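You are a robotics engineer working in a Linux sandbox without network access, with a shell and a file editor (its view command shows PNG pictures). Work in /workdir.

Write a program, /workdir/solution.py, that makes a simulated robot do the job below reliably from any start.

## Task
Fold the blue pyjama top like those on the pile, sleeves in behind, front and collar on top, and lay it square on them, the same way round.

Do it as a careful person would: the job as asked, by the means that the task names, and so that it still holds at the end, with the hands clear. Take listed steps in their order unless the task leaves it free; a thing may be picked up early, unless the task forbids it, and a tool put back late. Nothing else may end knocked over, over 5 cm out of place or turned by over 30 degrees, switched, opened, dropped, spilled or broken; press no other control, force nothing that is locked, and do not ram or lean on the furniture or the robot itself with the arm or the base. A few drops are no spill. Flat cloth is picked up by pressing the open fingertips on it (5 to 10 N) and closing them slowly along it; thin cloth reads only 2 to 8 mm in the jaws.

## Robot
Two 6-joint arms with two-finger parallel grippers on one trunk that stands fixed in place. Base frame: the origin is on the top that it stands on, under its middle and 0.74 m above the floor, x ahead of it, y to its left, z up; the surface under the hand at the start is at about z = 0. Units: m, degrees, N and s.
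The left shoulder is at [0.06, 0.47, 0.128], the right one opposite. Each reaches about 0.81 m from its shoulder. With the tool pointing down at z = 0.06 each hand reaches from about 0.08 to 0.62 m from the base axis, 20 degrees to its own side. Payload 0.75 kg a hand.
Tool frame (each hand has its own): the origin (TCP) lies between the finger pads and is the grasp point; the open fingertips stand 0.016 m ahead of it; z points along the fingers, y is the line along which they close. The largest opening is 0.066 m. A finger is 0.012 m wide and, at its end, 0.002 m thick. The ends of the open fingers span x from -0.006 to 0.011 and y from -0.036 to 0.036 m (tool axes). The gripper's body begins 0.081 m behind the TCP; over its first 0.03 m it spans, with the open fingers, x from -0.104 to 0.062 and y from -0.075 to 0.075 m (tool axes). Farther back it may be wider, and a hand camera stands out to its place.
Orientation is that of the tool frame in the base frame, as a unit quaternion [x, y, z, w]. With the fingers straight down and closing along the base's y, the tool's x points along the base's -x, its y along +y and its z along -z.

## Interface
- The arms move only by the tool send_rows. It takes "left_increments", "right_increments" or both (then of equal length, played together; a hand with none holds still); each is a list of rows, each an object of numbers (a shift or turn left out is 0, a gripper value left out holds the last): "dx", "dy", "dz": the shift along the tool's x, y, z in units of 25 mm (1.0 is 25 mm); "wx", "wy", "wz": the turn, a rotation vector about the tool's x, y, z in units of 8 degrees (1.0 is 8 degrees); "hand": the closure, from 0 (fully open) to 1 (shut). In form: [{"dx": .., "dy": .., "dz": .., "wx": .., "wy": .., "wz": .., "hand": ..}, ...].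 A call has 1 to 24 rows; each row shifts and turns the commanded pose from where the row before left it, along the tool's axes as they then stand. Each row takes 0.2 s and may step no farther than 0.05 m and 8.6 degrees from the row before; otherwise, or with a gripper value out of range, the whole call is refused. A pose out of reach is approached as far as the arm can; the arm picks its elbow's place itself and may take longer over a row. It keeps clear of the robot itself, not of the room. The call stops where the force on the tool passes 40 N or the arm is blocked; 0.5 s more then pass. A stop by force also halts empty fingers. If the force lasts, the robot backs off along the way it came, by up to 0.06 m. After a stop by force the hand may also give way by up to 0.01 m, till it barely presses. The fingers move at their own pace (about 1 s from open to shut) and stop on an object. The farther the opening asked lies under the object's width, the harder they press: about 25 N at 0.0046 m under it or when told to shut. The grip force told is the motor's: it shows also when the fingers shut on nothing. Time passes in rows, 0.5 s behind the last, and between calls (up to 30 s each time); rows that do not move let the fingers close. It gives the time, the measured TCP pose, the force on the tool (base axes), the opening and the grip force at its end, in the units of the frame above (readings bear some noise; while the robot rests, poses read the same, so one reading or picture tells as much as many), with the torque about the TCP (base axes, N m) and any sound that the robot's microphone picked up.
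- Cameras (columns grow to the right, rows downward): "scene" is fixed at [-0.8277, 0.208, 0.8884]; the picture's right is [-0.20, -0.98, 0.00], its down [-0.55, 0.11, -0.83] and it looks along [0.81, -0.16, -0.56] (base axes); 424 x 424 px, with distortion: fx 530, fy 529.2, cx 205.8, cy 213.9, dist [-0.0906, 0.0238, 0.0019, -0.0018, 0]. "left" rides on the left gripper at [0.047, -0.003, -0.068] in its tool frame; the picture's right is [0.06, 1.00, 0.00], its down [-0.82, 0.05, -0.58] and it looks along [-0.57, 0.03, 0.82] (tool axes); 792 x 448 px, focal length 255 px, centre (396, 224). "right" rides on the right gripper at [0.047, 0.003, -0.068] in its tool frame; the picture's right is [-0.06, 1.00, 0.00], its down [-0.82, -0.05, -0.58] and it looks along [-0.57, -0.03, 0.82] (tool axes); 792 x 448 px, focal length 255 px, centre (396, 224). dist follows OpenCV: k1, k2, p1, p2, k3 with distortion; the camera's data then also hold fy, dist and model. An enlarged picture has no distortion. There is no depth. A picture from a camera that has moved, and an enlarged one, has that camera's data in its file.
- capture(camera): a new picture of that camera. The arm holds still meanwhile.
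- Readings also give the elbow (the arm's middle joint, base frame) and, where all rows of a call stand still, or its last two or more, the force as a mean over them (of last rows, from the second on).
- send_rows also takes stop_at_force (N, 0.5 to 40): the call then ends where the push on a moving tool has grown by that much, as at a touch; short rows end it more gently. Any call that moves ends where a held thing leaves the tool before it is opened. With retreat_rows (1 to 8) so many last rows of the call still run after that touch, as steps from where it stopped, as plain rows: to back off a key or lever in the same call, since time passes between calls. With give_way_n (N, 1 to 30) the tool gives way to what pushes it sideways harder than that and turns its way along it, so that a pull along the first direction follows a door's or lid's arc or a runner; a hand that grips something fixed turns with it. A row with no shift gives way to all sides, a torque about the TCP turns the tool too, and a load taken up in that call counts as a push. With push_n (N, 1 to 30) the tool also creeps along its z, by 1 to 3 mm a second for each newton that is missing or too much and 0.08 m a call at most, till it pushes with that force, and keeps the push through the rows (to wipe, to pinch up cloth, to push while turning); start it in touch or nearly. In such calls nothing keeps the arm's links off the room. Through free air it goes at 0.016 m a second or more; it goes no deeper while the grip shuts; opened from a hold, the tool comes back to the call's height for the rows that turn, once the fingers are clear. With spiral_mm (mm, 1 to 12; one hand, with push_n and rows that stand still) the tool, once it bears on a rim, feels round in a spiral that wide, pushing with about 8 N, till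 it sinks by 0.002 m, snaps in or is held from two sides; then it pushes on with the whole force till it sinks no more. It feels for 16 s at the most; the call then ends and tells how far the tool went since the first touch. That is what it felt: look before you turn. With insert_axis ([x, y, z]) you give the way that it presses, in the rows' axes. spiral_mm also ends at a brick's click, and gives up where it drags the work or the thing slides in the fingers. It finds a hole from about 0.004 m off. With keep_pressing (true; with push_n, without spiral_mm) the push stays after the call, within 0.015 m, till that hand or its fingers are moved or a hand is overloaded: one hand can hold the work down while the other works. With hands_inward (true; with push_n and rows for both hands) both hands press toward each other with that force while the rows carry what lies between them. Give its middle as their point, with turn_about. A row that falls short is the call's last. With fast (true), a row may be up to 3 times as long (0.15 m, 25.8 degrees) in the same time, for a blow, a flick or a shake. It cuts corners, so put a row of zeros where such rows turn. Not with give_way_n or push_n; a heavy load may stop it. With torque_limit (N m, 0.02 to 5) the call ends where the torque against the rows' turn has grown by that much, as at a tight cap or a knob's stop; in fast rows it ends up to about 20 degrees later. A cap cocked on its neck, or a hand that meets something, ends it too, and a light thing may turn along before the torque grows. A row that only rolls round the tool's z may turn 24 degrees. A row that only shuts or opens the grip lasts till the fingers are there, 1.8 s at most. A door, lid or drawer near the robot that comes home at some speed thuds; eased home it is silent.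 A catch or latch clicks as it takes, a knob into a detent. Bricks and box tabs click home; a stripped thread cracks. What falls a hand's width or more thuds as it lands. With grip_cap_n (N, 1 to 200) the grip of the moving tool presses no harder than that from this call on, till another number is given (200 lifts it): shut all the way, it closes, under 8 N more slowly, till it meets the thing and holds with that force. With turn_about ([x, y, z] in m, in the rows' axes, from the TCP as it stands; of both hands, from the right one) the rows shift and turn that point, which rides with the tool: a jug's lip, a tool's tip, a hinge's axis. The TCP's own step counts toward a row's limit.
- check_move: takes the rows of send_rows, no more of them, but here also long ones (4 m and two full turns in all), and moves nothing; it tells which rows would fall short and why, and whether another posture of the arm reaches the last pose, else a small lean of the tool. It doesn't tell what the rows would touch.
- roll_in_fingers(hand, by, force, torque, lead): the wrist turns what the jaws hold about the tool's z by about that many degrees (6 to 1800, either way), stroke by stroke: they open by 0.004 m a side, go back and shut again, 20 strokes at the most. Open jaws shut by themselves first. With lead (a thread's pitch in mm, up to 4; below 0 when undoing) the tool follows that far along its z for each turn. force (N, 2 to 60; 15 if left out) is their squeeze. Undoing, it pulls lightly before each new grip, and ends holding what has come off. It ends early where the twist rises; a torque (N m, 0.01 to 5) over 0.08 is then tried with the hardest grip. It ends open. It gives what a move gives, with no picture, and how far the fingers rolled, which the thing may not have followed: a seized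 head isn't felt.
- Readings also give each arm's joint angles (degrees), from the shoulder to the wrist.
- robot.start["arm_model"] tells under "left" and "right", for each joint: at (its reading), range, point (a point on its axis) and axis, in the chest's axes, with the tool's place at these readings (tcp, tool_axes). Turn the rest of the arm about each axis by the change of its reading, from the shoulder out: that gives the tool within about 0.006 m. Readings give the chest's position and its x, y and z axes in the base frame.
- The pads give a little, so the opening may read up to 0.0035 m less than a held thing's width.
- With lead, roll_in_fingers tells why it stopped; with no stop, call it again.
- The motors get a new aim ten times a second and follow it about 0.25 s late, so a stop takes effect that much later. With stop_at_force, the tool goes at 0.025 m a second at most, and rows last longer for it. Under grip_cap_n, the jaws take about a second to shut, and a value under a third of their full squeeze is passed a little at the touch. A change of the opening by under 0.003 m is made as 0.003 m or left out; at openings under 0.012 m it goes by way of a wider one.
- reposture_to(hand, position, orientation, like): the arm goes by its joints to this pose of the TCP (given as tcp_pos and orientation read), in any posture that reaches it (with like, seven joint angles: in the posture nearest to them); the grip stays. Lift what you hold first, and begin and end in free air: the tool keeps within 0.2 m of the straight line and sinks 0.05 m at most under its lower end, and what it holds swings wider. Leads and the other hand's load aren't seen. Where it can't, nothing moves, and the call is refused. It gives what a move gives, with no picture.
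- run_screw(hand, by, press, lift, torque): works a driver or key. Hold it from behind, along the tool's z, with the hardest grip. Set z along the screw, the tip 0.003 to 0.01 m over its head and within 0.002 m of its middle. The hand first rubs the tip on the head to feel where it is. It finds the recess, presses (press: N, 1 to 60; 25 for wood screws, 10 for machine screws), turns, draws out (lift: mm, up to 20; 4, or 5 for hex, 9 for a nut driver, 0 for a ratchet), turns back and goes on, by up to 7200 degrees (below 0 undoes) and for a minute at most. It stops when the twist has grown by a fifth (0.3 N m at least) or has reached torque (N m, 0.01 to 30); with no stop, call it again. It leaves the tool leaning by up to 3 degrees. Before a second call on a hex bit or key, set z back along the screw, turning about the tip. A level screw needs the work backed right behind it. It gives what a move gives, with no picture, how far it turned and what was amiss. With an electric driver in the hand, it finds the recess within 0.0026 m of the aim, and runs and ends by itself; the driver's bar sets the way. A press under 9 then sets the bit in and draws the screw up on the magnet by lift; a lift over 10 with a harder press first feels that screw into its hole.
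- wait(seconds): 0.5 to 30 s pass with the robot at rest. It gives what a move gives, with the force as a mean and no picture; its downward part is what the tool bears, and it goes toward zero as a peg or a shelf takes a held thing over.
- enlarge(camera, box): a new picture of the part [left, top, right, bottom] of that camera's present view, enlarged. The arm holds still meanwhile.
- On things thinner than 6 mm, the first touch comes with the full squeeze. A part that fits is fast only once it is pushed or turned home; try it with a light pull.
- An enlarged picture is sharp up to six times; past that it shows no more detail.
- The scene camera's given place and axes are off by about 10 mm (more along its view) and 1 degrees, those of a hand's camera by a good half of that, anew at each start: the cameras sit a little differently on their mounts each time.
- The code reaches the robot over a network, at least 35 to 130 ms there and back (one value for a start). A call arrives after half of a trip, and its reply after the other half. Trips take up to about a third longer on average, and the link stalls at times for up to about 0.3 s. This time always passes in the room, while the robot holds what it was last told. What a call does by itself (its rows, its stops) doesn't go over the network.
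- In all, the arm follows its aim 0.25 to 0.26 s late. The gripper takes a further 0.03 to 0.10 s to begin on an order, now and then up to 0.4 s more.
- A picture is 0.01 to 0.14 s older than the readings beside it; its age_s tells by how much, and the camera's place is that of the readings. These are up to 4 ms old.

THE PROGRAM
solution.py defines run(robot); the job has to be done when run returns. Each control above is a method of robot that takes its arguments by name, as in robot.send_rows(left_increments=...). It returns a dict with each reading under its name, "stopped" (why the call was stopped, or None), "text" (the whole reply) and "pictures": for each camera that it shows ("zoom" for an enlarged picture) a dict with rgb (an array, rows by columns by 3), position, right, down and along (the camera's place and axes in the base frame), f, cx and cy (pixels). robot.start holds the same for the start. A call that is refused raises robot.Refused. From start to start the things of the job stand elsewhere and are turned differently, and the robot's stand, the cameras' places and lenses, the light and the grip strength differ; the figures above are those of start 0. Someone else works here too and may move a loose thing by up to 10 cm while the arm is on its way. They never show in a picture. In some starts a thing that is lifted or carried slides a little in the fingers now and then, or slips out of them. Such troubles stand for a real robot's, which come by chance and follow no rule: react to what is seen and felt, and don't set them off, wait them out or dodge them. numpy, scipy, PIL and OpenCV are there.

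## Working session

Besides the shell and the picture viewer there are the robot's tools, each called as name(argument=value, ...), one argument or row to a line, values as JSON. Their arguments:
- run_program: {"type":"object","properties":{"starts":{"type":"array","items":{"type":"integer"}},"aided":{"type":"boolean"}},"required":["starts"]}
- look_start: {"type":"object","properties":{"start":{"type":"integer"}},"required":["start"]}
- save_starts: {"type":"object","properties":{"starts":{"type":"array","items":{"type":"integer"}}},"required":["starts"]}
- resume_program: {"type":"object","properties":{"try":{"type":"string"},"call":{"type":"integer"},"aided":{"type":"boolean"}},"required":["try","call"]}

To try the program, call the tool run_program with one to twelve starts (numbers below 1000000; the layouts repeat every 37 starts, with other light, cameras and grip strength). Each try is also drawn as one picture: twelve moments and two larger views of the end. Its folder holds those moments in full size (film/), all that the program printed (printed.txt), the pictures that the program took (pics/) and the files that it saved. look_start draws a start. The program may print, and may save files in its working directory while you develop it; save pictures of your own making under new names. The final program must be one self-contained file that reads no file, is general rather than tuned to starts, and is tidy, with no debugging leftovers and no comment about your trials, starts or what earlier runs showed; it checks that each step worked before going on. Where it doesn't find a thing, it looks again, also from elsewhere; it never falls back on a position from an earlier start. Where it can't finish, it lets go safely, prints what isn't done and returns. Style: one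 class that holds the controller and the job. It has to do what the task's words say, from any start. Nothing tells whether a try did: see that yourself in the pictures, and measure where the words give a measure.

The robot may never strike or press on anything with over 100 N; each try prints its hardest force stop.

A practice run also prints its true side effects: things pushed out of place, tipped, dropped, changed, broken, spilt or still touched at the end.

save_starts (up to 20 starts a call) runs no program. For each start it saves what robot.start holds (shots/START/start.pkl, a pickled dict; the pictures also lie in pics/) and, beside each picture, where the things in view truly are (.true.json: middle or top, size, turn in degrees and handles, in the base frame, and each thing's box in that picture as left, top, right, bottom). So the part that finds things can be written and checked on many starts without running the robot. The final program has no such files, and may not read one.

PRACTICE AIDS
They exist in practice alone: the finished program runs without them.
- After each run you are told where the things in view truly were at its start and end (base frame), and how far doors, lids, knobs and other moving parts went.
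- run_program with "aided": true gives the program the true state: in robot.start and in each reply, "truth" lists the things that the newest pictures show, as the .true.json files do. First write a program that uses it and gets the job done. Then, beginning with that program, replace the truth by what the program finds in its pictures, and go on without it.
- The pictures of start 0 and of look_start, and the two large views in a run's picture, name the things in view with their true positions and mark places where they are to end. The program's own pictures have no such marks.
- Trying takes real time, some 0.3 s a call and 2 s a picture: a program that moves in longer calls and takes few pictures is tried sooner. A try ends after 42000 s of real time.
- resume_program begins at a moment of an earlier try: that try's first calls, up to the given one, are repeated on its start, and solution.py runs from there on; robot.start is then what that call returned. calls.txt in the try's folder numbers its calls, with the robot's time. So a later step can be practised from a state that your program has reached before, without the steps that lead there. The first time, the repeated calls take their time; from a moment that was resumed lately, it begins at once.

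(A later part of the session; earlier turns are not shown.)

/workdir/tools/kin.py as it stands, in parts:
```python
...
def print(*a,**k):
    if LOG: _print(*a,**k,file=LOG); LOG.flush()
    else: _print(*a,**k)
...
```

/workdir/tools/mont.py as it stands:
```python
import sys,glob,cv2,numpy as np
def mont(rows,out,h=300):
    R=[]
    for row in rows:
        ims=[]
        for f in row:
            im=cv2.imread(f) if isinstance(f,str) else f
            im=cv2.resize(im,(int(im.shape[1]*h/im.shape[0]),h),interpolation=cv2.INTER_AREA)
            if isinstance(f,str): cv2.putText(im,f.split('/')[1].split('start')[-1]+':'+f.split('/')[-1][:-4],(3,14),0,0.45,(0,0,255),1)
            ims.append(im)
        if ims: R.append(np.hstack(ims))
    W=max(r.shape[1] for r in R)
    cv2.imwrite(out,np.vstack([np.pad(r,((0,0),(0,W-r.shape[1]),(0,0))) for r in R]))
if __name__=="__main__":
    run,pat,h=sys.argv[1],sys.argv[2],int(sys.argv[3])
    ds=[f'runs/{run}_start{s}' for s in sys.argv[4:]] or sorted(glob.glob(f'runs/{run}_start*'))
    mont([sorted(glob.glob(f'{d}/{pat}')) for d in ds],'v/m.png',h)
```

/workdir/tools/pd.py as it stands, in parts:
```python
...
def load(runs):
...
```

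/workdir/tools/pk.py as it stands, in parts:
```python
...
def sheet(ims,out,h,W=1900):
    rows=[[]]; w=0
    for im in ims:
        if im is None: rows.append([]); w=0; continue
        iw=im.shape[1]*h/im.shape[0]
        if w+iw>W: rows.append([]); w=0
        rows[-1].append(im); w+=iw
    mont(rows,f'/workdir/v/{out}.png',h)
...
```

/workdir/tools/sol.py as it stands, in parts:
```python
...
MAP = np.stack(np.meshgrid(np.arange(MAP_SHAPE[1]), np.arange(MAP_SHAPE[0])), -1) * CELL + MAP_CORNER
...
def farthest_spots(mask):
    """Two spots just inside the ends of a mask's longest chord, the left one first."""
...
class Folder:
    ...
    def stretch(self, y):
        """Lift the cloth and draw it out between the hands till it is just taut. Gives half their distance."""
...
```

View /workdir/v/a.png

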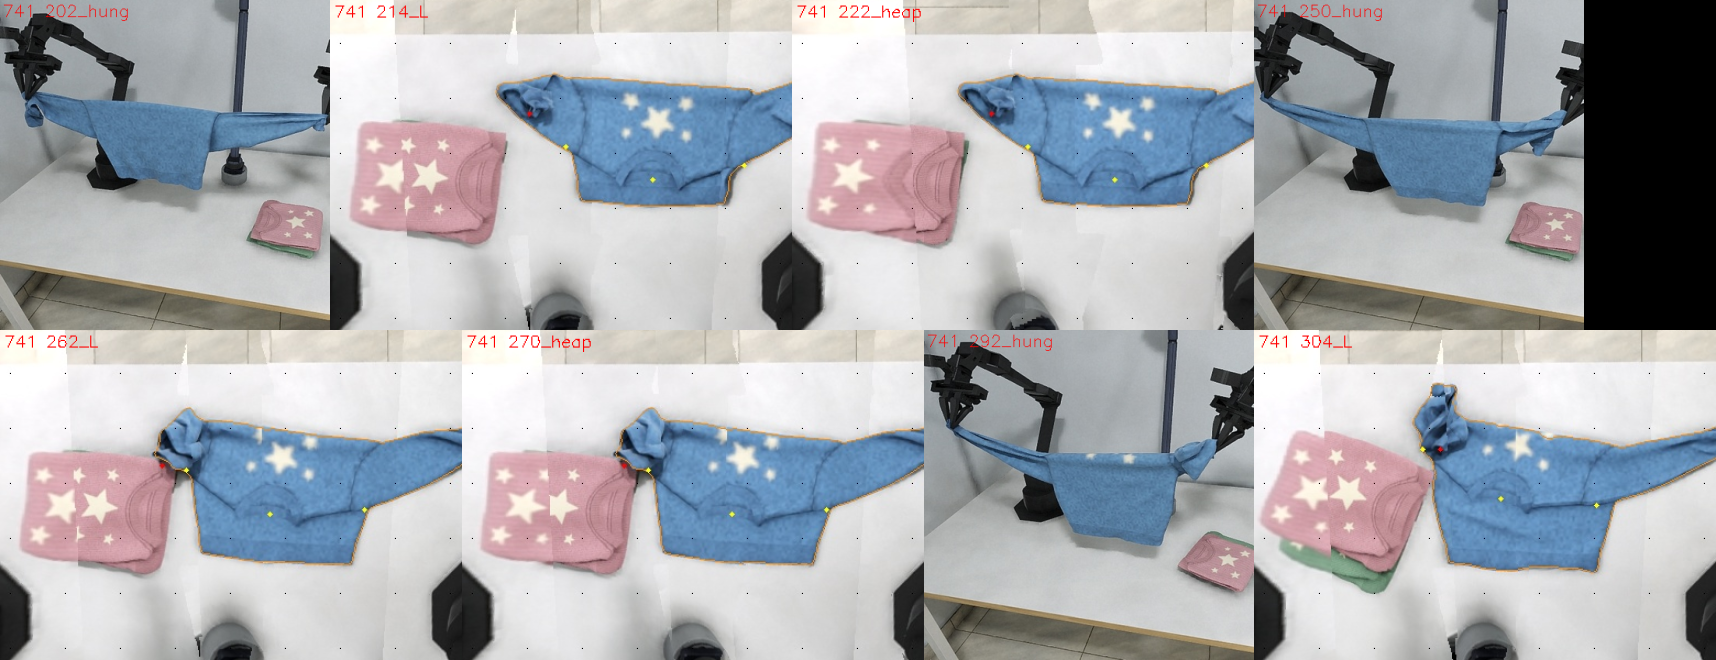

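View /workdir/v/b.png

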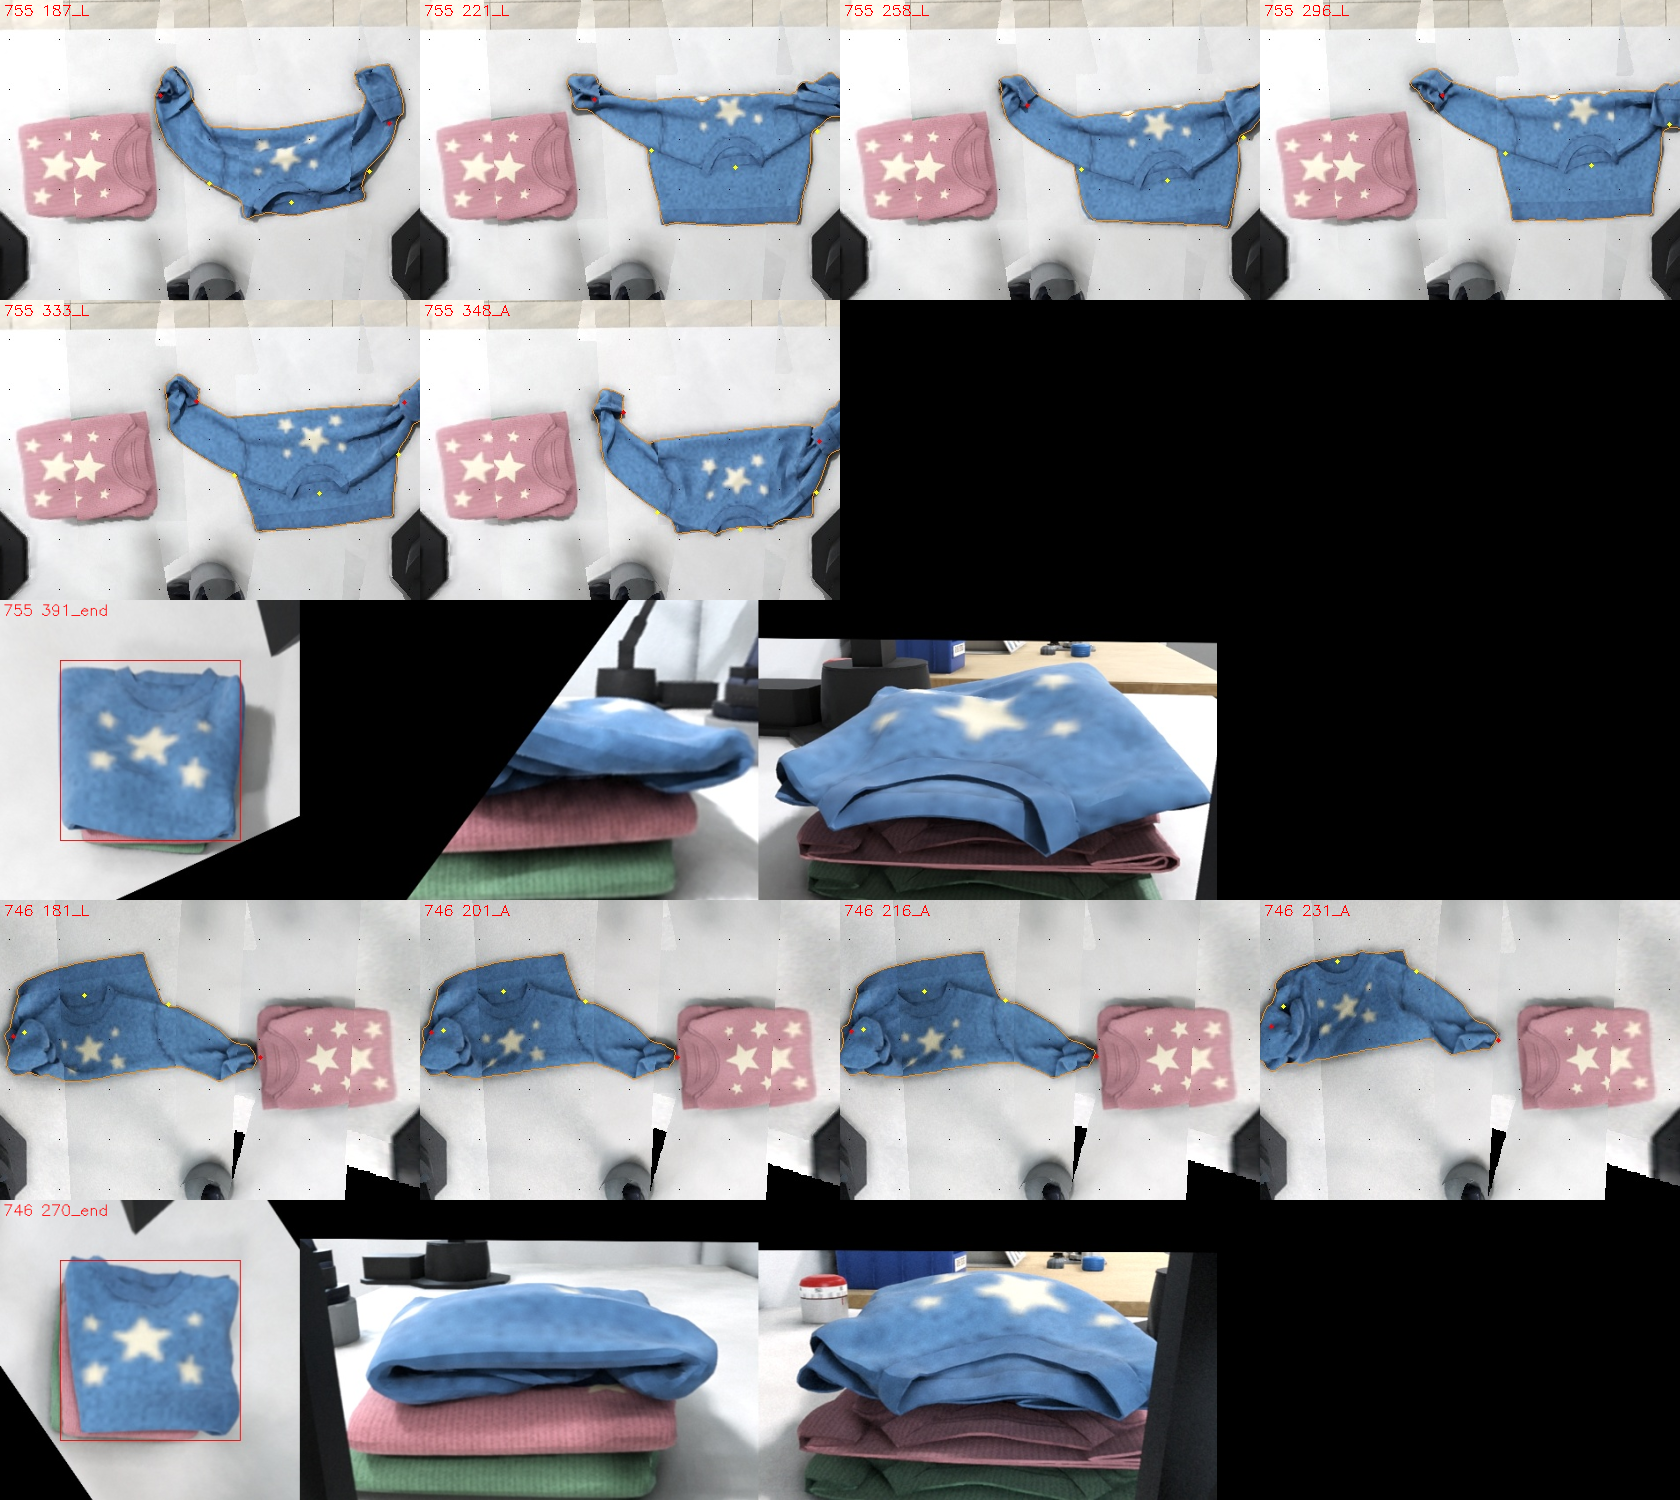

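```bash
cd /workdir && grep -H PULLS runs/052_*/log.txt | sed 's/runs.052_start//; s/.log.txt:PULLS//' | awk '{a[$1]=a[$1]" | "$3" "$4" "$5" "$6" "$7" "$8" "$9" "$10} END{for(k in a) print k, a[k]}' | cut -c1-230; cat > tools/hp.py <<'E'
import re,glob,sys
for r in sys.argv[1:]:
  for f in sorted(glob.glob(f'/workdir/runs/{r}_start*/log.txt')):
    t=open(f).read()
    m=re.search(r'\[(?:hung|stretch[^\]]*)\].*',t)
    if not m: continue
    F=[list(map(float,x.split(','))) for x in re.findall(r'F\[([^\]]*)\]',m.group(0))]
    P=[list(map(float,x.split())) for x in re.findall(r'\| [lr] \[([^\]]*)\]',m.group(0))]
    T=re.search(r'TOP .*',t); T=re.sub(r"'axes': \[\[.*\]\], |'",'',T.group(0)) if T else None
    print(f.split('/')[-2], int(f.split('start')[1].split('/')[0])%37, 'pull %.1f'%(F[1][1]-F[0][1]), 'half %.3f'%((P[0][1]-P[1][1])/2), T)
E
python3 tools/hp.py 043 045 047 051
```

```text
741  | 2.5 3.2 1.4 7.7     | 3.4 1.7 3.6 7.6     | 3.0 3.4 2.9 8.7     | 2.5 1.0 2.4 6.7     | 4.9 0.5 1.8 4.9     | 3.7 4.5 4.1 4.2 8.5    | 3.0 2.1 2.4 7.7     | 3.3 0.8 3.3 6.2     | 6.6 1.1 1.7 7.4    
742  | 2.6 1.6 1.3 6.6     | 2.6 2.5 0.8 6.0     | 1.0 2.2 1.3 7.4     | 2.2 0.3 1.5 6.8     | 3.5 2.5 2.5 7.3     | 3.5 -0.1 2.2 6.8     | 2.4 -1.4 1.0 5.5     | 3.9 0.8 1.2 7.8     | 2.7 1.5 0.5 4.6    
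743  | 2.8 1.4 1.6 7.0     | 1.1 3.1 2.5 7.7     | 1.6 0.5 1.8 6.5     | 2.4 2.0 1.7 7.4     | 0.9 2.7 2.4 7.6     | 3.2 2.0 4.8 14.2     | 2.6 1.9 2.9 7.2     | 1.0 2.8 2.7 7.1    
744  | 0.3 1.6 3.1 6.6     | 2.5 1.4 0.9 8.8     | 1.9 1.4 -0.0 7.0     | 0.5 1.5 0.6 6.9     | -1.2 1.7 2.3 6.9     | 1.0 1.0 2.4 7.6     | 0.7 2.4 0.3 5.7     | -0.0 2.2 0.4 5.1     | 3.2 1.8 0.9 7.2    
745  | 2.6 2.9 -0.0 5.4     | 6.9 1.9 2.9 7.2     | 2.3 -0.0 2.4 6.7     | 1.5 1.1 2.4 8.8     | 1.3 1.9 2.7 8.9     | 4.6 -0.1 1.5 7.7    
746  | 2.6 2.1 2.7 10.7    
749  | 1.5 2.1 2.7 6.8     | 2.1 2.6 2.1 7.6     | 5.1 2.5 1.5 5.1     | 2.4 3.0 0.6 9.4     | 1.6 2.7 2.1 7.5     | 3.6 3.2 2.5 8.1     | 1.1 2.3 2.6 6.7     | 3.4 1.3 2.2 8.4     | 3.1 1.2 2.6 7.6    
750  | 3.5 4.4 0.9 6.7     | 3.6 0.7 2.8 6.8     | 2.6 1.8 1.8 10.3     | 1.3 0.5 2.0 9.1     | 1.6 0.3 2.6 10.1     | -0.0 2.2 2.7 7.8     | -0.7 0.7 3.7 7.1     | 3.0 0.1 1.5 8.7     | 1.3 3.1 0.9 8.0    
755  | 2.8 0.1 2.1 6.1     | 2.2 2.5 2.8 8.6     | 6.7 1.8 3.1 7.2     | 5.3 1.2 1.8 9.1     | 1.4 4.4 2.0 7.8    
756  | 2.8 3.0 1.5 3.7 6.6    | 3.5 1.3 2.0 7.0     | 3.6 0.4 2.9 5.2 7.2    | 2.7 1.7 1.5 6.4     | 2.6 0.7 2.5 8.1     | 7.1 2.8 1.4 7.6     | 2.7 0.3 2.8 6.7     | 4.6 2.1 2.4 7.2     | 3.1 0.9 3.9 8.1    
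758  | 2.4 1.1 2.5 7.2     | 1.2 1.7 2.8 7.7     | 4.9 -0.2 1.1 7.2     | 1.6 2.3 2.9 4.7 7.1    | 2.5 -0.5 1.7 7.6     | 2.9 1.4 3.6 7.7     | 4.3 1.2 3.2 7.5     | 2.8 3.3 4.0 6.6 3.8 6.4 5.5 7.1
773  | 5.4 3.3 0.3 6.1     | 6.5 -0.6 3.4 6.3     | 2.7 -0.6 0.6 5.4     | 2.7 -1.0 2.2 8.7     | 3.5 1.9 -0.7 7.1     | 2.9 2.0 4.1 8.5     | 1.0 0.6 1.9 8.1     | 2.5 -0.2 1.3 8.1     | 5.4 2.9 2.2 10.1    
043_start629 0 pull 8.0 half 0.349 TOP {origin: [0.25, 0.169], length: 0.234, star: 0.061}
043_start631 2 pull 6.4 half 0.347 TOP {origin: [0.372, -0.172], length: 0.234, star: 0.059}
043_start639 10 pull 8.1 half 0.349 TOP {origin: [0.266, 0.163], length: 0.236, star: 0.063}
043_start640 11 pull 7.4 half 0.348 TOP {origin: [0.396, -0.159], length: 0.234, star: 0.064}
043_start641 12 pull 7.3 half 0.349 TOP {origin: [0.264, 0.159], length: 0.234, star: 0.06}
043_start642 13 pull 6.1 half 0.349 TOP {origin: [0.388, -0.157], length: 0.228, star: 0.065}
043_start647 18 pull 5.6 half 0.346 TOP {origin: [0.234, 0.177], length: 0.23, star: 0.063}
043_start651 22 pull 7.0 half 0.348 TOP {origin: [0.4, -0.168], length: 0.232, star: 0.063}
043_start653 24 pull 6.4 half 0.350 TOP {origin: [0.252, 0.164], length: 0.23, star: 0.062}
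043_start654 25 pull 6.7 half 0.347 TOP {origin: [0.394, -0.164], length: 0.232, star: 0.062}
043_start662 33 pull 7.0 half 0.348 TOP {origin: [0.358, -0.161], length: 0.234, star: 0.061}
043_start664 35 pull 7.4 half 0.348 TOP {origin: [0.266, 0.163], length: 0.234, star: 0.062}
045_start667 1 pull 7.0 half 0.349 TOP {origin: [0.39, -0.168], length: 0.232, star: 0.061}
045_start668 2 pull 6.6 half 0.351 TOP {origin: [0.394, -0.167], length: 0.232, star: 0.063}
045_start669 3 pull 8.0 half 0.348 TOP {origin: [0.254, 0.176], length: 0.232, star: 0.058}
045_start670 4 pull 7.2 half 0.348 TOP {origin: [0.382, -0.176], length: 0.228, star: 0.063}
045_start671 5 pull 6.3 half 0.348 TOP {origin: [0.384, -0.173], length: 0.232, star: 0.065}
045_start672 6 pull 10.8 half 0.343 TOP {origin: [0.204, 0.262], length: 0.226, star: 0.055}
045_start675 9 pull 7.9 half 0.347 TOP {origin: [0.402, -0.17], length: 0.232, star: 0.062}
045_start676 10 pull 8.0 half 0.347 TOP {origin: [0.258, 0.165], length: 0.236, star: 0.061}
045_start682 16 pull 7.4 half 0.348 TOP {origin: [0.26, 0.167], length: 0.234, star: 0.061}
045_start684 18 pull 5.7 half 0.348 TOP {origin: [0.256, 0.175], length: 0.232, star: 0.059}
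045_start685 19 pull 7.4 half 0.347 TOP {origin: [0.252, 0.162], length: 0.23, star: 0.06}
045_start699 33 pull 10.9 half 0.348 TOP {origin: [0.38, -0.155], length: 0.22, star: 0.065}
047_start223 1 pull 7.4 half 0.348 TOP {origin: [0.382, -0.168], length: 0.234, star: 0.06}
047_start231 9 pull 8.0 half 0.349 TOP {origin: [0.398, -0.173], length: 0.234, star: 0.062}
047_start631 2 pull 7.7 half 0.349 TOP {origin: [0.392, -0.169], length: 0.232, star: 0.059}
047_start647 18 pull 6.7 half 0.347 TOP {origin: [0.224, 0.174], length: 0.23, star: 0.063}
047_start651 22 pull 8.1 half 0.349 TOP {origin: [0.406, -0.165], length: 0.234, star: 0.063}
047_start662 33 pull 6.1 half 0.346 TOP {origin: [0.348, -0.16], length: 0.218, star: 0.069}
047_start669 3 pull 6.7 half 0.348 TOP {origin: [0.25, 0.177], length: 0.234, star: 0.06}
047_start671 5 pull 5.3 half 0.348 TOP {origin: [0.384, -0.172], length: 0.234, star: 0.064}
047_start675 9 pull 8.1 half 0.349 TOP {origin: [0.404, -0.173], length: 0.234, star: 0.063}
047_start682 16 pull 7.4 half 0.349 TOP {origin: [0.26, 0.168], length: 0.234, star: 0.062}
047_start684 18 pull 5.9 half 0.348 TOP {origin: [0.264, 0.175], length: 0.236, star: 0.061}
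047_start699 33 pull 9.9 half 0.347 TOP {origin: [0.384, -0.155], length: 0.22, star: 0.068}
051_start704 1 pull 7.1 half 0.346 TOP {origin: [0.402, -0.169], length: 0.23, star: 0.063}
051_start705 2 pull 2.0 half 0.351 TOP {origin: [0.33, -0.186], length: 0.21, star: 0.059}
051_start706 3 pull 6.8 half 0.347 TOP {origin: [0.254, 0.171], length: 0.234, star: 0.06}
051_start707 4 pull 6.7 half 0.348 TOP {origin: [0.37, -0.166], length: 0.232, star: 0.059}
051_start708 5 pull 6.2 half 0.350 TOP {origin: [0.382, -0.171], length: 0.232, star: 0.062}
051_start709 6 pull 20.9 half 0.344 TOP None
051_start712 9 pull 7.6 half 0.349 TOP {origin: [0.408, -0.172], length: 0.232, star: 0.063}
051_start713 10 pull 7.3 half 0.346 TOP {origin: [0.262, 0.169], length: 0.236, star: 0.06}
051_start718 15 pull 6.5 half 0.348 TOP {origin: [0.412, -0.165], length: 0.234, star: 0.062}
051_start719 16 pull 7.0 half 0.347 TOP {origin: [0.272, 0.16], length: 0.232, star: 0.061}
051_start721 18 pull 6.5 half 0.347 TOP {origin: [0.25, 0.18], length: 0.232, star: 0.061}
051_start736 33 pull 7.8 half 0.348 TOP {origin: [0.354, -0.163], length: 0.232, star: 0.062}
```

```bash
cd /workdir && python3 tools/pk.py 051 'hung#0' 310 a 704 705 706 707 708 709 712 713 718 719 721 736; sed -n '/def stretch/,/def see_top/p' src_047/c2_spread.py; grep -n "HALF_SPAN\|SPREAD_WAY" src_047/a_head.py
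```

```text
    def stretch(self, y):
        """Lift the cloth and draw it out between the hands, unless it pulls at them. Tells if both still hold it."""
        self.move(self.lifted(SIDES, 0.06), self.clothesline(0.3, y, 0.25, 0.15, 30), step=0.042)
        for half in (0.21, 0.25, 0.285, 0.315, HALF_SPAN):
            if not self.holding():
                return False
            self.move(self.clothesline(0.32, y, min(0.42, half + 0.12), half, 40), step=0.042)
            if sum(SIGN[hand] * (self.aim(hand)[0] - self.pose(hand)[0])[1] for hand in SIDES) > 0.024:
                return False
        return self.holding()

    def spread(self, toward):
        """Hang the top by its cuffs and lay it down doubled over, its collar toward +x or -x."""
        y, hem = -0.115 * self.side, min(0.16, self.edge - 0.27) if toward < 0 else min(0.48, self.edge - 0.02)
        way = [self.clothesline(max(hem - toward * on, 0.125), y, z, HALF_SPAN) for on, z in SPREAD_WAY]
        way.append(self.clothesline(hem - toward * 0.22, y - 0.06 * self.side, 0.09, 0.26))
        if self.take_cuffs() and self.stretch(y) and self.carry(way[:1], 0.04):
            self.carry(way[1:], 0.035)
        self.let_go()

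    def see_top(self, toward):
56:HALF_SPAN, COLLAR = 0.347, 0.12
69:SPREAD_WAY = [(-0.02, 0.36), (0.0, 0.31), (0.11, 0.18), (0.235, 0.09)]Traceback (most recent call last):
  File "/workdir/tools/pk.py", line 27, in <module>
    sheet(sum([pick(run,s,tags)+([None] if len(tags)>2 else []) for s in sys.argv[5:]],[]),out,h)
    ~~~~~^^^^^^^^^^^^^^^^^^^^^^^^^^^^^^^^^^^^^^^^^^^^^^^^^^^^^^^^^^^^^^^^^^^^^^^^^^^^^^^^^^^^^^^^
  File "/workdir/tools/pk.py", line 24, in sheet
    mont(rows,f'/workdir/v/{out}.png',h)
    ~~~~^^^^^^^^^^^^^^^^^^^^^^^^^^^^^^^^
  File "/workdir/tools/mont.py", line 12, in mont
    W=max(r.shape[1] for r in R)
ValueError: max() iterable argument is empty
```

View /workdir/v/a.png

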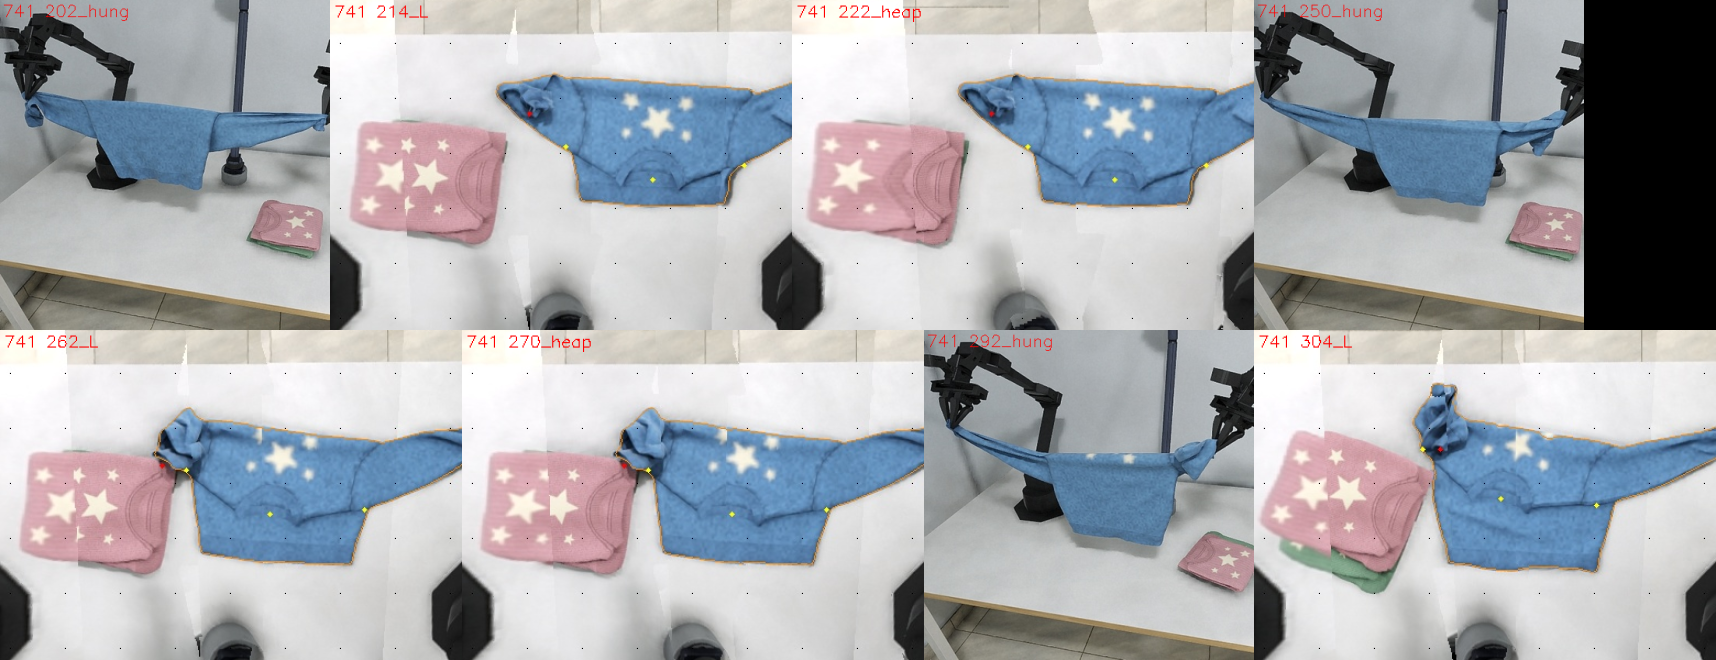

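```bash
cd /workdir && python3 tools/pk.py 052 'hung#0' 310 a 741 742 743 744 745 746 749 750 755 756 758 773; ls shots | wc -l; ls shots | tr '\n' ' '; ls runs/053_start741 runs/053_start741/pics | head -70
```

```text
91
0 1 10 1038 1041 1043 1047 1048 1049 1057 1058 1060 1065 1066 1071 11 12 13 14 15 159 16 17 173 18 19 2 20 21 22 23 24 25 26 27 28 29 3 30 31 32 33 34 35 36 4 5 500 501 502 503 504 505 506 507 508 509 510 511 512 513 514 515 516 517 518 519 520 521 522 523 524 525 526 527 528 529 530 531 532 533 534 535 536 537 538 539 6 7 8 9 runs/053_start741:
calls.txt
film.png
k214_234.5.pkl
k222_240.9.pkl
k262_299.1.pkl
k270_305.4.pkl
k304_356.4.pkl
log.txt
m214_L.png
m222_heap.png
m262_L.png
m270_heap.png
m304_L.png
printed.txt
s202_hung.jpg
s214_L.jpg
s222_heap.jpg
s250_hung.jpg
s262_L.jpg
s270_heap.jpg
s292_hung.jpg
s304_L.jpg
solution.pyls: cannot access 'runs/053_start741/pics': No such file or directory
```

View /workdir/v/a.png

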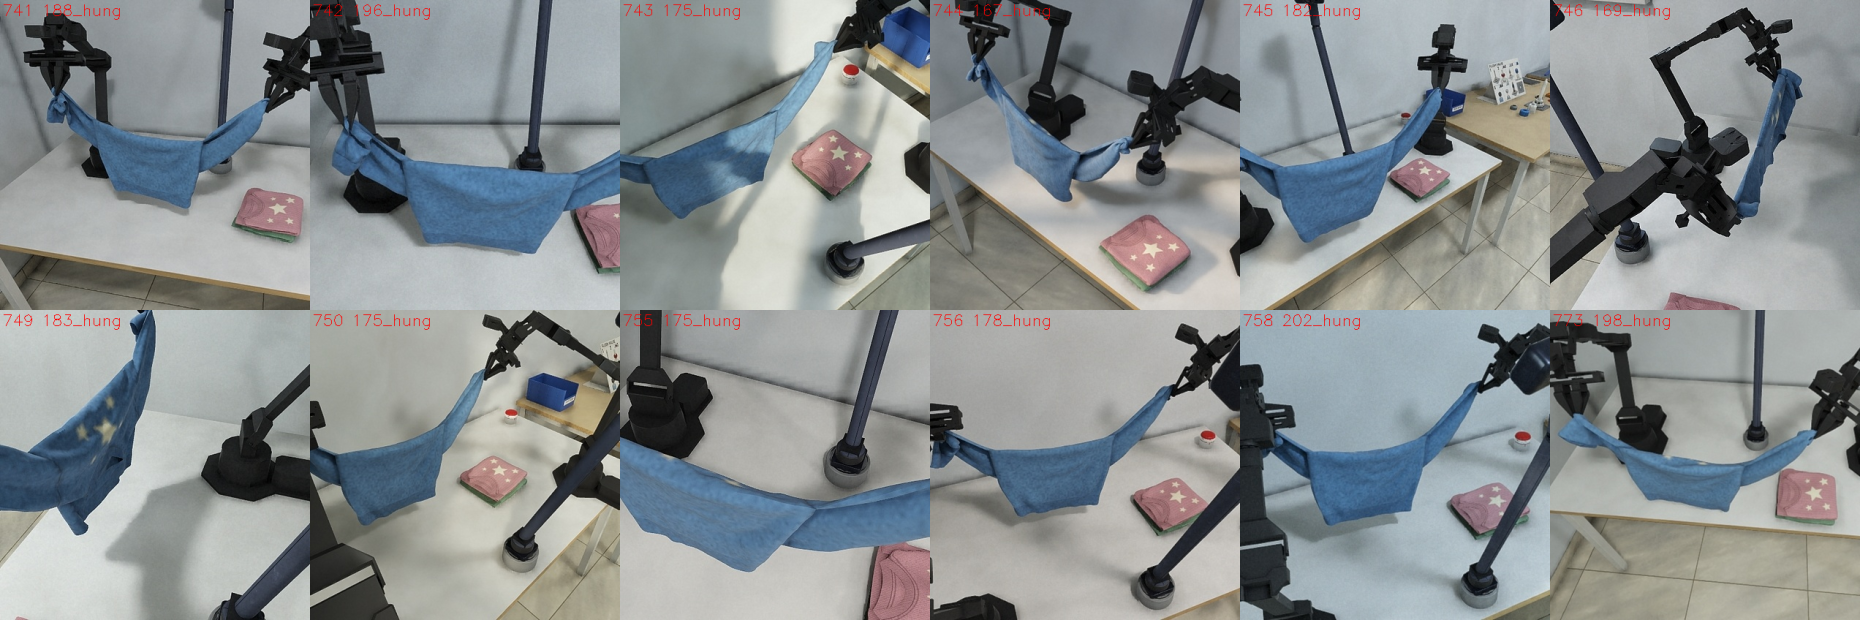

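```bash
cd /workdir && cat > tools/sh.py <<'E'
import re,glob,sys,pickle; sys.path.insert(0,'/workdir/tools')
from sol import *
for r in sys.argv[1:]:
  for d in sorted(glob.glob(f'/workdir/runs/{r}_start*')):
    t=open(d+'/log.txt').read(); out=[]
    ev=re.findall(r'\[(heap|L)\] #(\d+).*\n\s+truth (\[\[.*?\]\]) (\[.*?\])',t)
    halves=[float(x) for x in re.findall(r'PULLS ([\d.]+)',t)]; n=0
    for a,b in zip(ev,ev[1:]):
        if a[0]=='heap' and b[0]=='L':
            k=pickle.load(open(glob.glob(f'{d}/k{int(a[1]):03d}_*')[0],'rb')); side=k['side']
            sp=farthest_spots(k['cloth']); c=MAP[k['cloth']].mean(0)
            dt=ndimage.distance_transform_edt(k['cloth']); c2=MAP[dt>0.7*dt.max()].mean(0)
            i,o=sp if side>0 else sp[::-1]
            half=halves[n] if halves else 0.347; y=-0.115 if n==0 or not halves else -0.16; n+=1
            neck=eval(b[3]); true=(y+half-side*neck[1])/(2*half)
            f=lambda c: np.linalg.norm(i-c)/(np.linalg.norm(i-c)+np.linalg.norm(o-c))
            out.append(f"{true:.2f}/{f(c):.2f}/{f(c2):.2f} ({np.linalg.norm(i-o):.2f})")
    print(d.split('/')[-1], int(d.split('start')[1])%37, *out[:6])
E
python3 tools/sh.py 051 052 053; python3 tools/pk.py 052 'heap#1,L#0' 300 a 746 741 756 773;  python3 tools/pk.py 051 'heap#1,L#0' 300 b 709 705 736 
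```

```text
051_start704 1 0.57/0.51/0.50 (0.22)
051_start705 2 0.62/0.51/0.51 (0.22) 0.50/0.51/0.53 (0.59) 0.70/0.42/0.38 (0.58)
051_start706 3 0.58/0.51/0.51 (0.22) 0.37/0.45/0.42 (0.56) 0.46/0.38/0.30 (0.62) 0.52/0.46/0.42 (0.59) 0.47/0.43/0.33 (0.55) 0.47/0.43/0.38 (0.62)
051_start707 4 0.57/0.51/0.50 (0.22) 0.35/0.44/0.41 (0.56) 0.48/0.43/0.39 (0.68)
051_start708 5 0.60/0.51/0.52 (0.22)
051_start709 6 0.69/0.51/0.51 (0.22) 0.42/0.56/0.60 (0.56) 0.45/0.35/0.27 (0.60) 0.39/0.43/0.39 (0.66)
051_start712 9 0.58/0.51/0.50 (0.22)
051_start713 10 0.59/0.51/0.52 (0.22)
051_start718 15 0.57/0.51/0.50 (0.22)
051_start719 16 0.57/0.51/0.52 (0.22)
051_start721 18 0.59/0.51/0.52 (0.22)
051_start736 33 0.57/0.51/0.50 (0.22) 0.48/0.49/0.44 (0.50) 0.52/0.48/0.50 (0.69) 0.36/0.39/0.36 (0.55) 0.51/0.44/0.42 (0.68) 0.39/0.40/0.33 (0.57)
052_start741 1 0.60/0.51/0.50 (0.22) 0.37/0.52/0.55 (0.51) 0.20/0.37/0.31 (0.53) 0.43/0.44/0.37 (0.59) 0.46/0.47/0.44 (0.55) 0.31/0.34/0.28 (0.50)
052_start742 2 0.61/0.51/0.51 (0.22) 0.77/0.58/0.63 (0.51) 0.55/0.60/0.72 (0.58) 0.57/0.51/0.53 (0.53) 0.55/0.50/0.54 (0.54) 0.60/0.49/0.52 (0.55)Traceback (most recent call last):
  File "/workdir/tools/sh.py", line 14, in <module>
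    half=halves[n] if halves else 0.347; y=-0.115 if n==0 or not halves else -0.16; n+=1
         ~~~~~~^^^
IndexError: list index out of range
```

View /workdir/v/b.png

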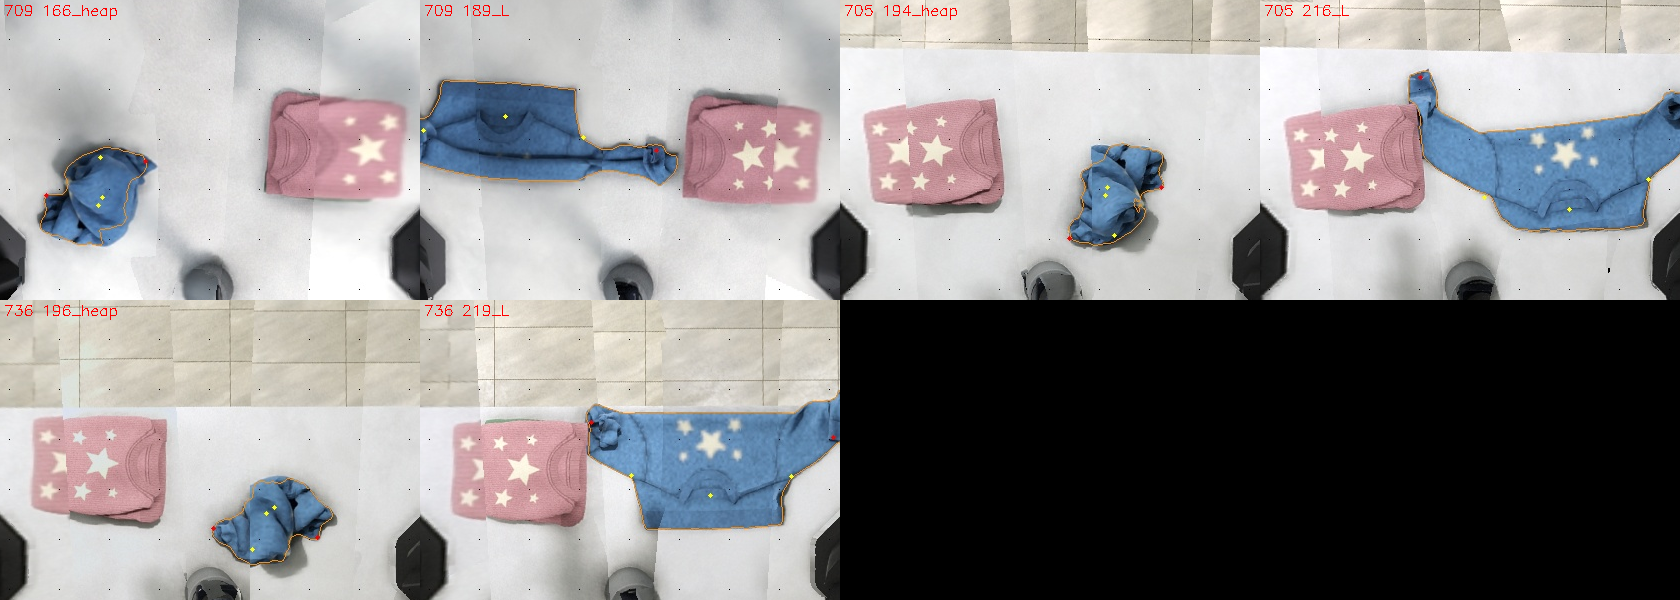

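```bash
cd /workdir && cat > /tmp/v.py <<'E'
import sys; sys.path.insert(0,'/workdir/tools')
import cv2
from pk import sheet
B={0,3,6,10,12,16,18,19,23,24,34,35}
ims=[]
for s in range(0,37,2):
    im=cv2.imread(f'/workdir/shots/{s}/pics/000_{"left" if s in B else "right"}.png'); cv2.putText(im,str(s)+"AB"[s in B],(5,40),0,1.5,(0,0,255),3); ims.append(im)
sheet(ims,'a',210)
E
python3 /tmp/v.py
```

```text
(no output)
```

View /workdir/v/a.png

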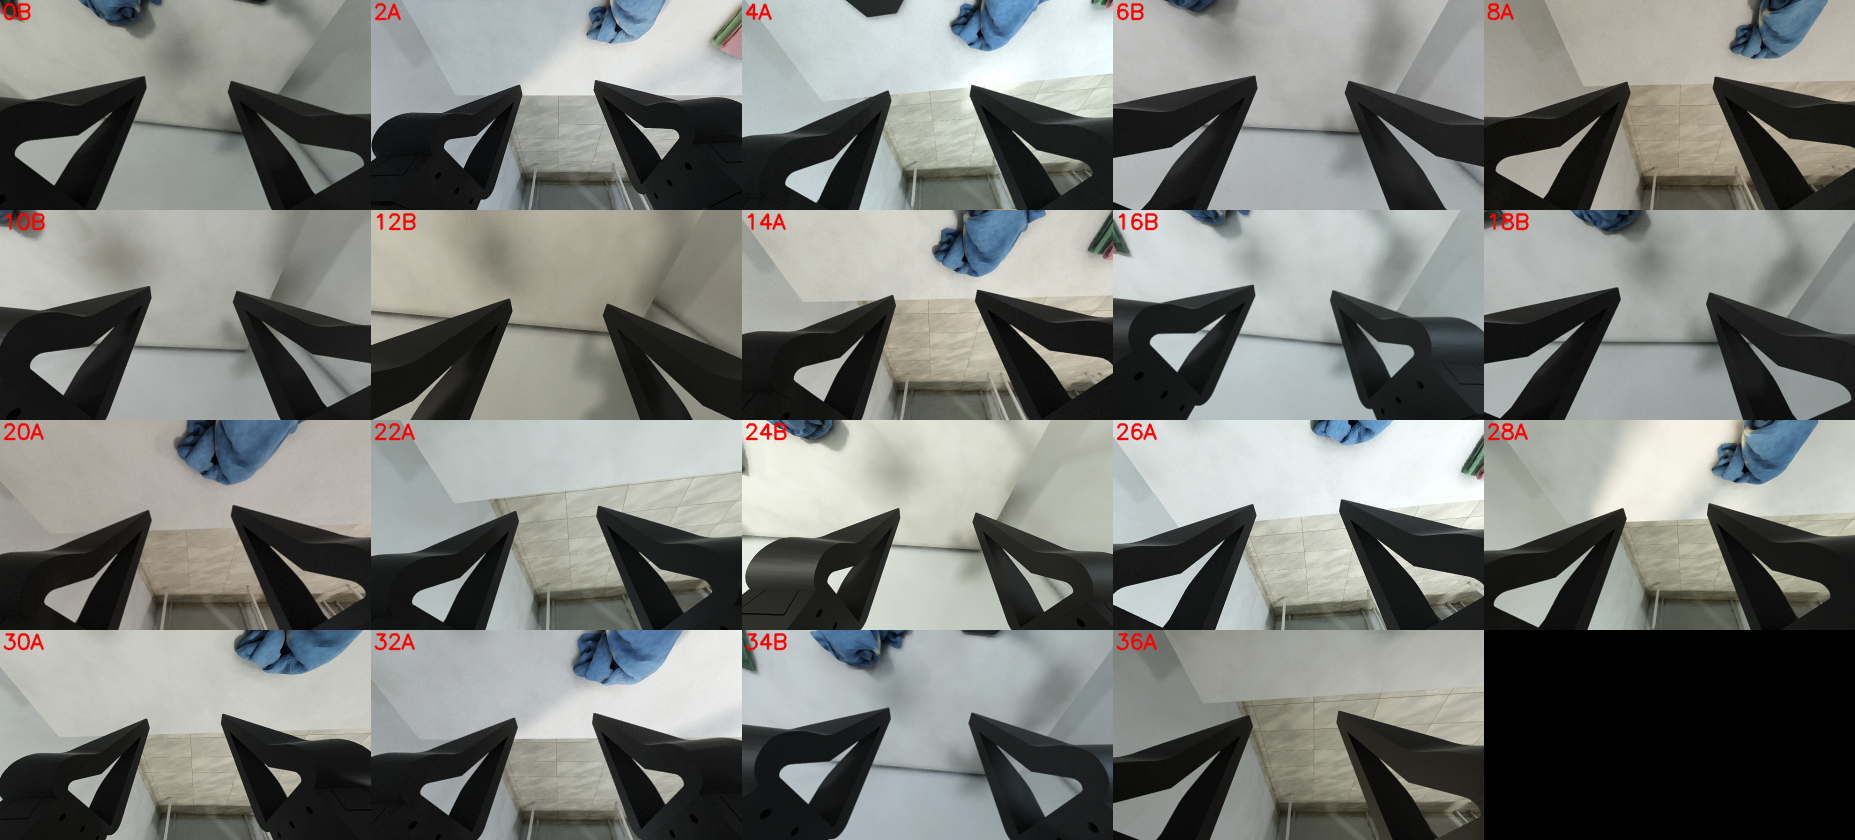

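```bash
cd /workdir && cat > /tmp/v.py <<'E'
import sys,pickle; sys.path.insert(0,'/workdir/tools')
import cv2, numpy as np
from pk import sheet
B={0,3,6,10,12,16,18,19,23,24,34,35}
ims=[]
for s in range(37):
    st=pickle.load(open(f'/workdir/shots/{s}/start.pkl','rb')); p=st['pictures']["left" if s in B else "right"]; sg=1 if s in B else -1
    Y,X=np.meshgrid(np.arange(0.5,1.1,0.002),np.arange(0.5,0.1,-0.002))
    v=np.stack([X,sg*Y,0*X],-1)-p['position']; z=v@p['along']
    im=cv2.remap(p['rgb'],(p['cx']+p['f']*(v@p['right'])/z).astype('f4'),(p['cy']+p['f']*(v@p['down'])/z).astype('f4'),1)
    m=np.median(im[im.min(2)>60]); im=np.ascontiguousarray(((im.astype('f4')-m)*4+128).clip(0,255).astype('u1'))
    for y in (0.6,0.7,0.8,0.9,1.0): cv2.line(im,(int((y-.5)/.002),190),(int((y-.5)/.002),200),(0,255,0),1)
    cv2.line(im,(150,0),(150,200),(0,255,0),1)
    cv2.putText(im,str(s)+"AB"[s in B],(5,20),0,0.7,(0,0,255),2); ims.append(im)
sheet(ims,'a',155)
E
python3 /tmp/v.py
```

```text
(no output)
```

View /workdir/v/a.png

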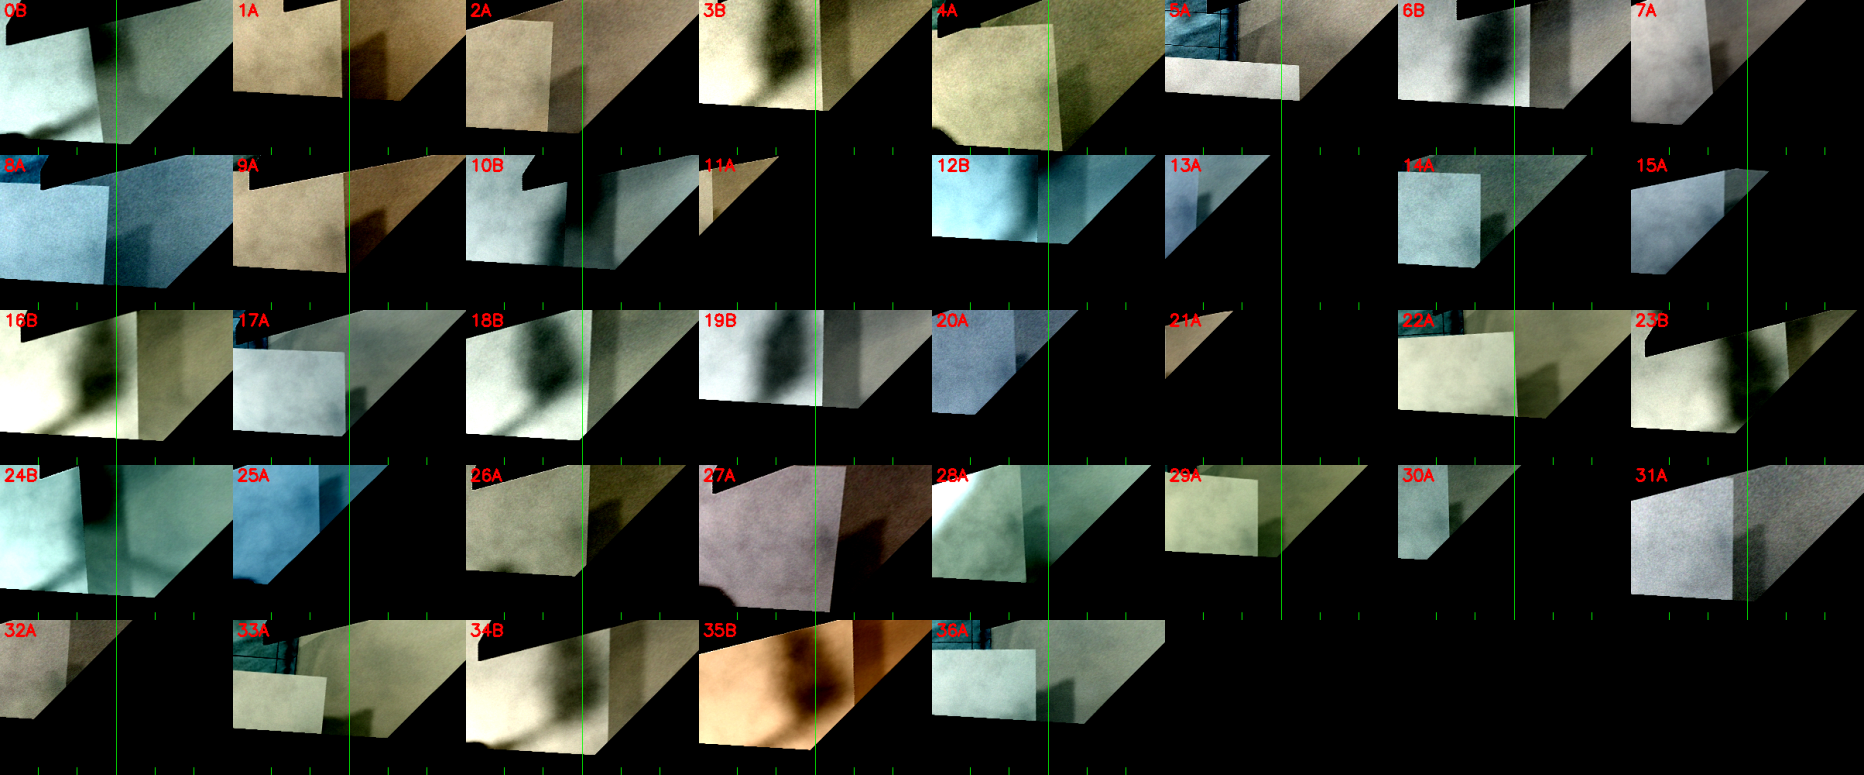

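```bash
cd /workdir && cat > /tmp/v.py <<'E'
import sys,pickle; sys.path.insert(0,'/workdir/tools')
import cv2, numpy as np
from pk import sheet
ims=[]
for s in (2,5,8,11,13,21,22,30,33,36):
    st=pickle.load(open(f'/workdir/shots/{s}/start.pkl','rb')); p=st['pictures']["right"]; sg=-1
    Y,X=np.meshgrid(np.arange(0.5,1.3,0.002),np.arange(1.9,0.1,-0.006))
    v=np.stack([X,sg*Y,0*X-0.74],-1)-p['position']; z=v@p['along']
    im=cv2.remap(p['rgb'],(p['cx']+p['f']*(v@p['right'])/z).astype('f4'),(p['cy']+p['f']*(v@p['down'])/z).astype('f4'),1)
    for y in (0.6,0.7,0.8,0.9,1.0,1.1,1.2): cv2.line(im,(int((y-.5)/.002),0),(int((y-.5)/.002),300 if y in (0.8,1.0) else 20),(0,255,0),1)
    cv2.putText(im,str(s),(5,20),0,0.7,(0,0,255),2); ims.append(im)
sheet(ims,'a',280)
E
python3 /tmp/v.py
```

```text
(no output)
```

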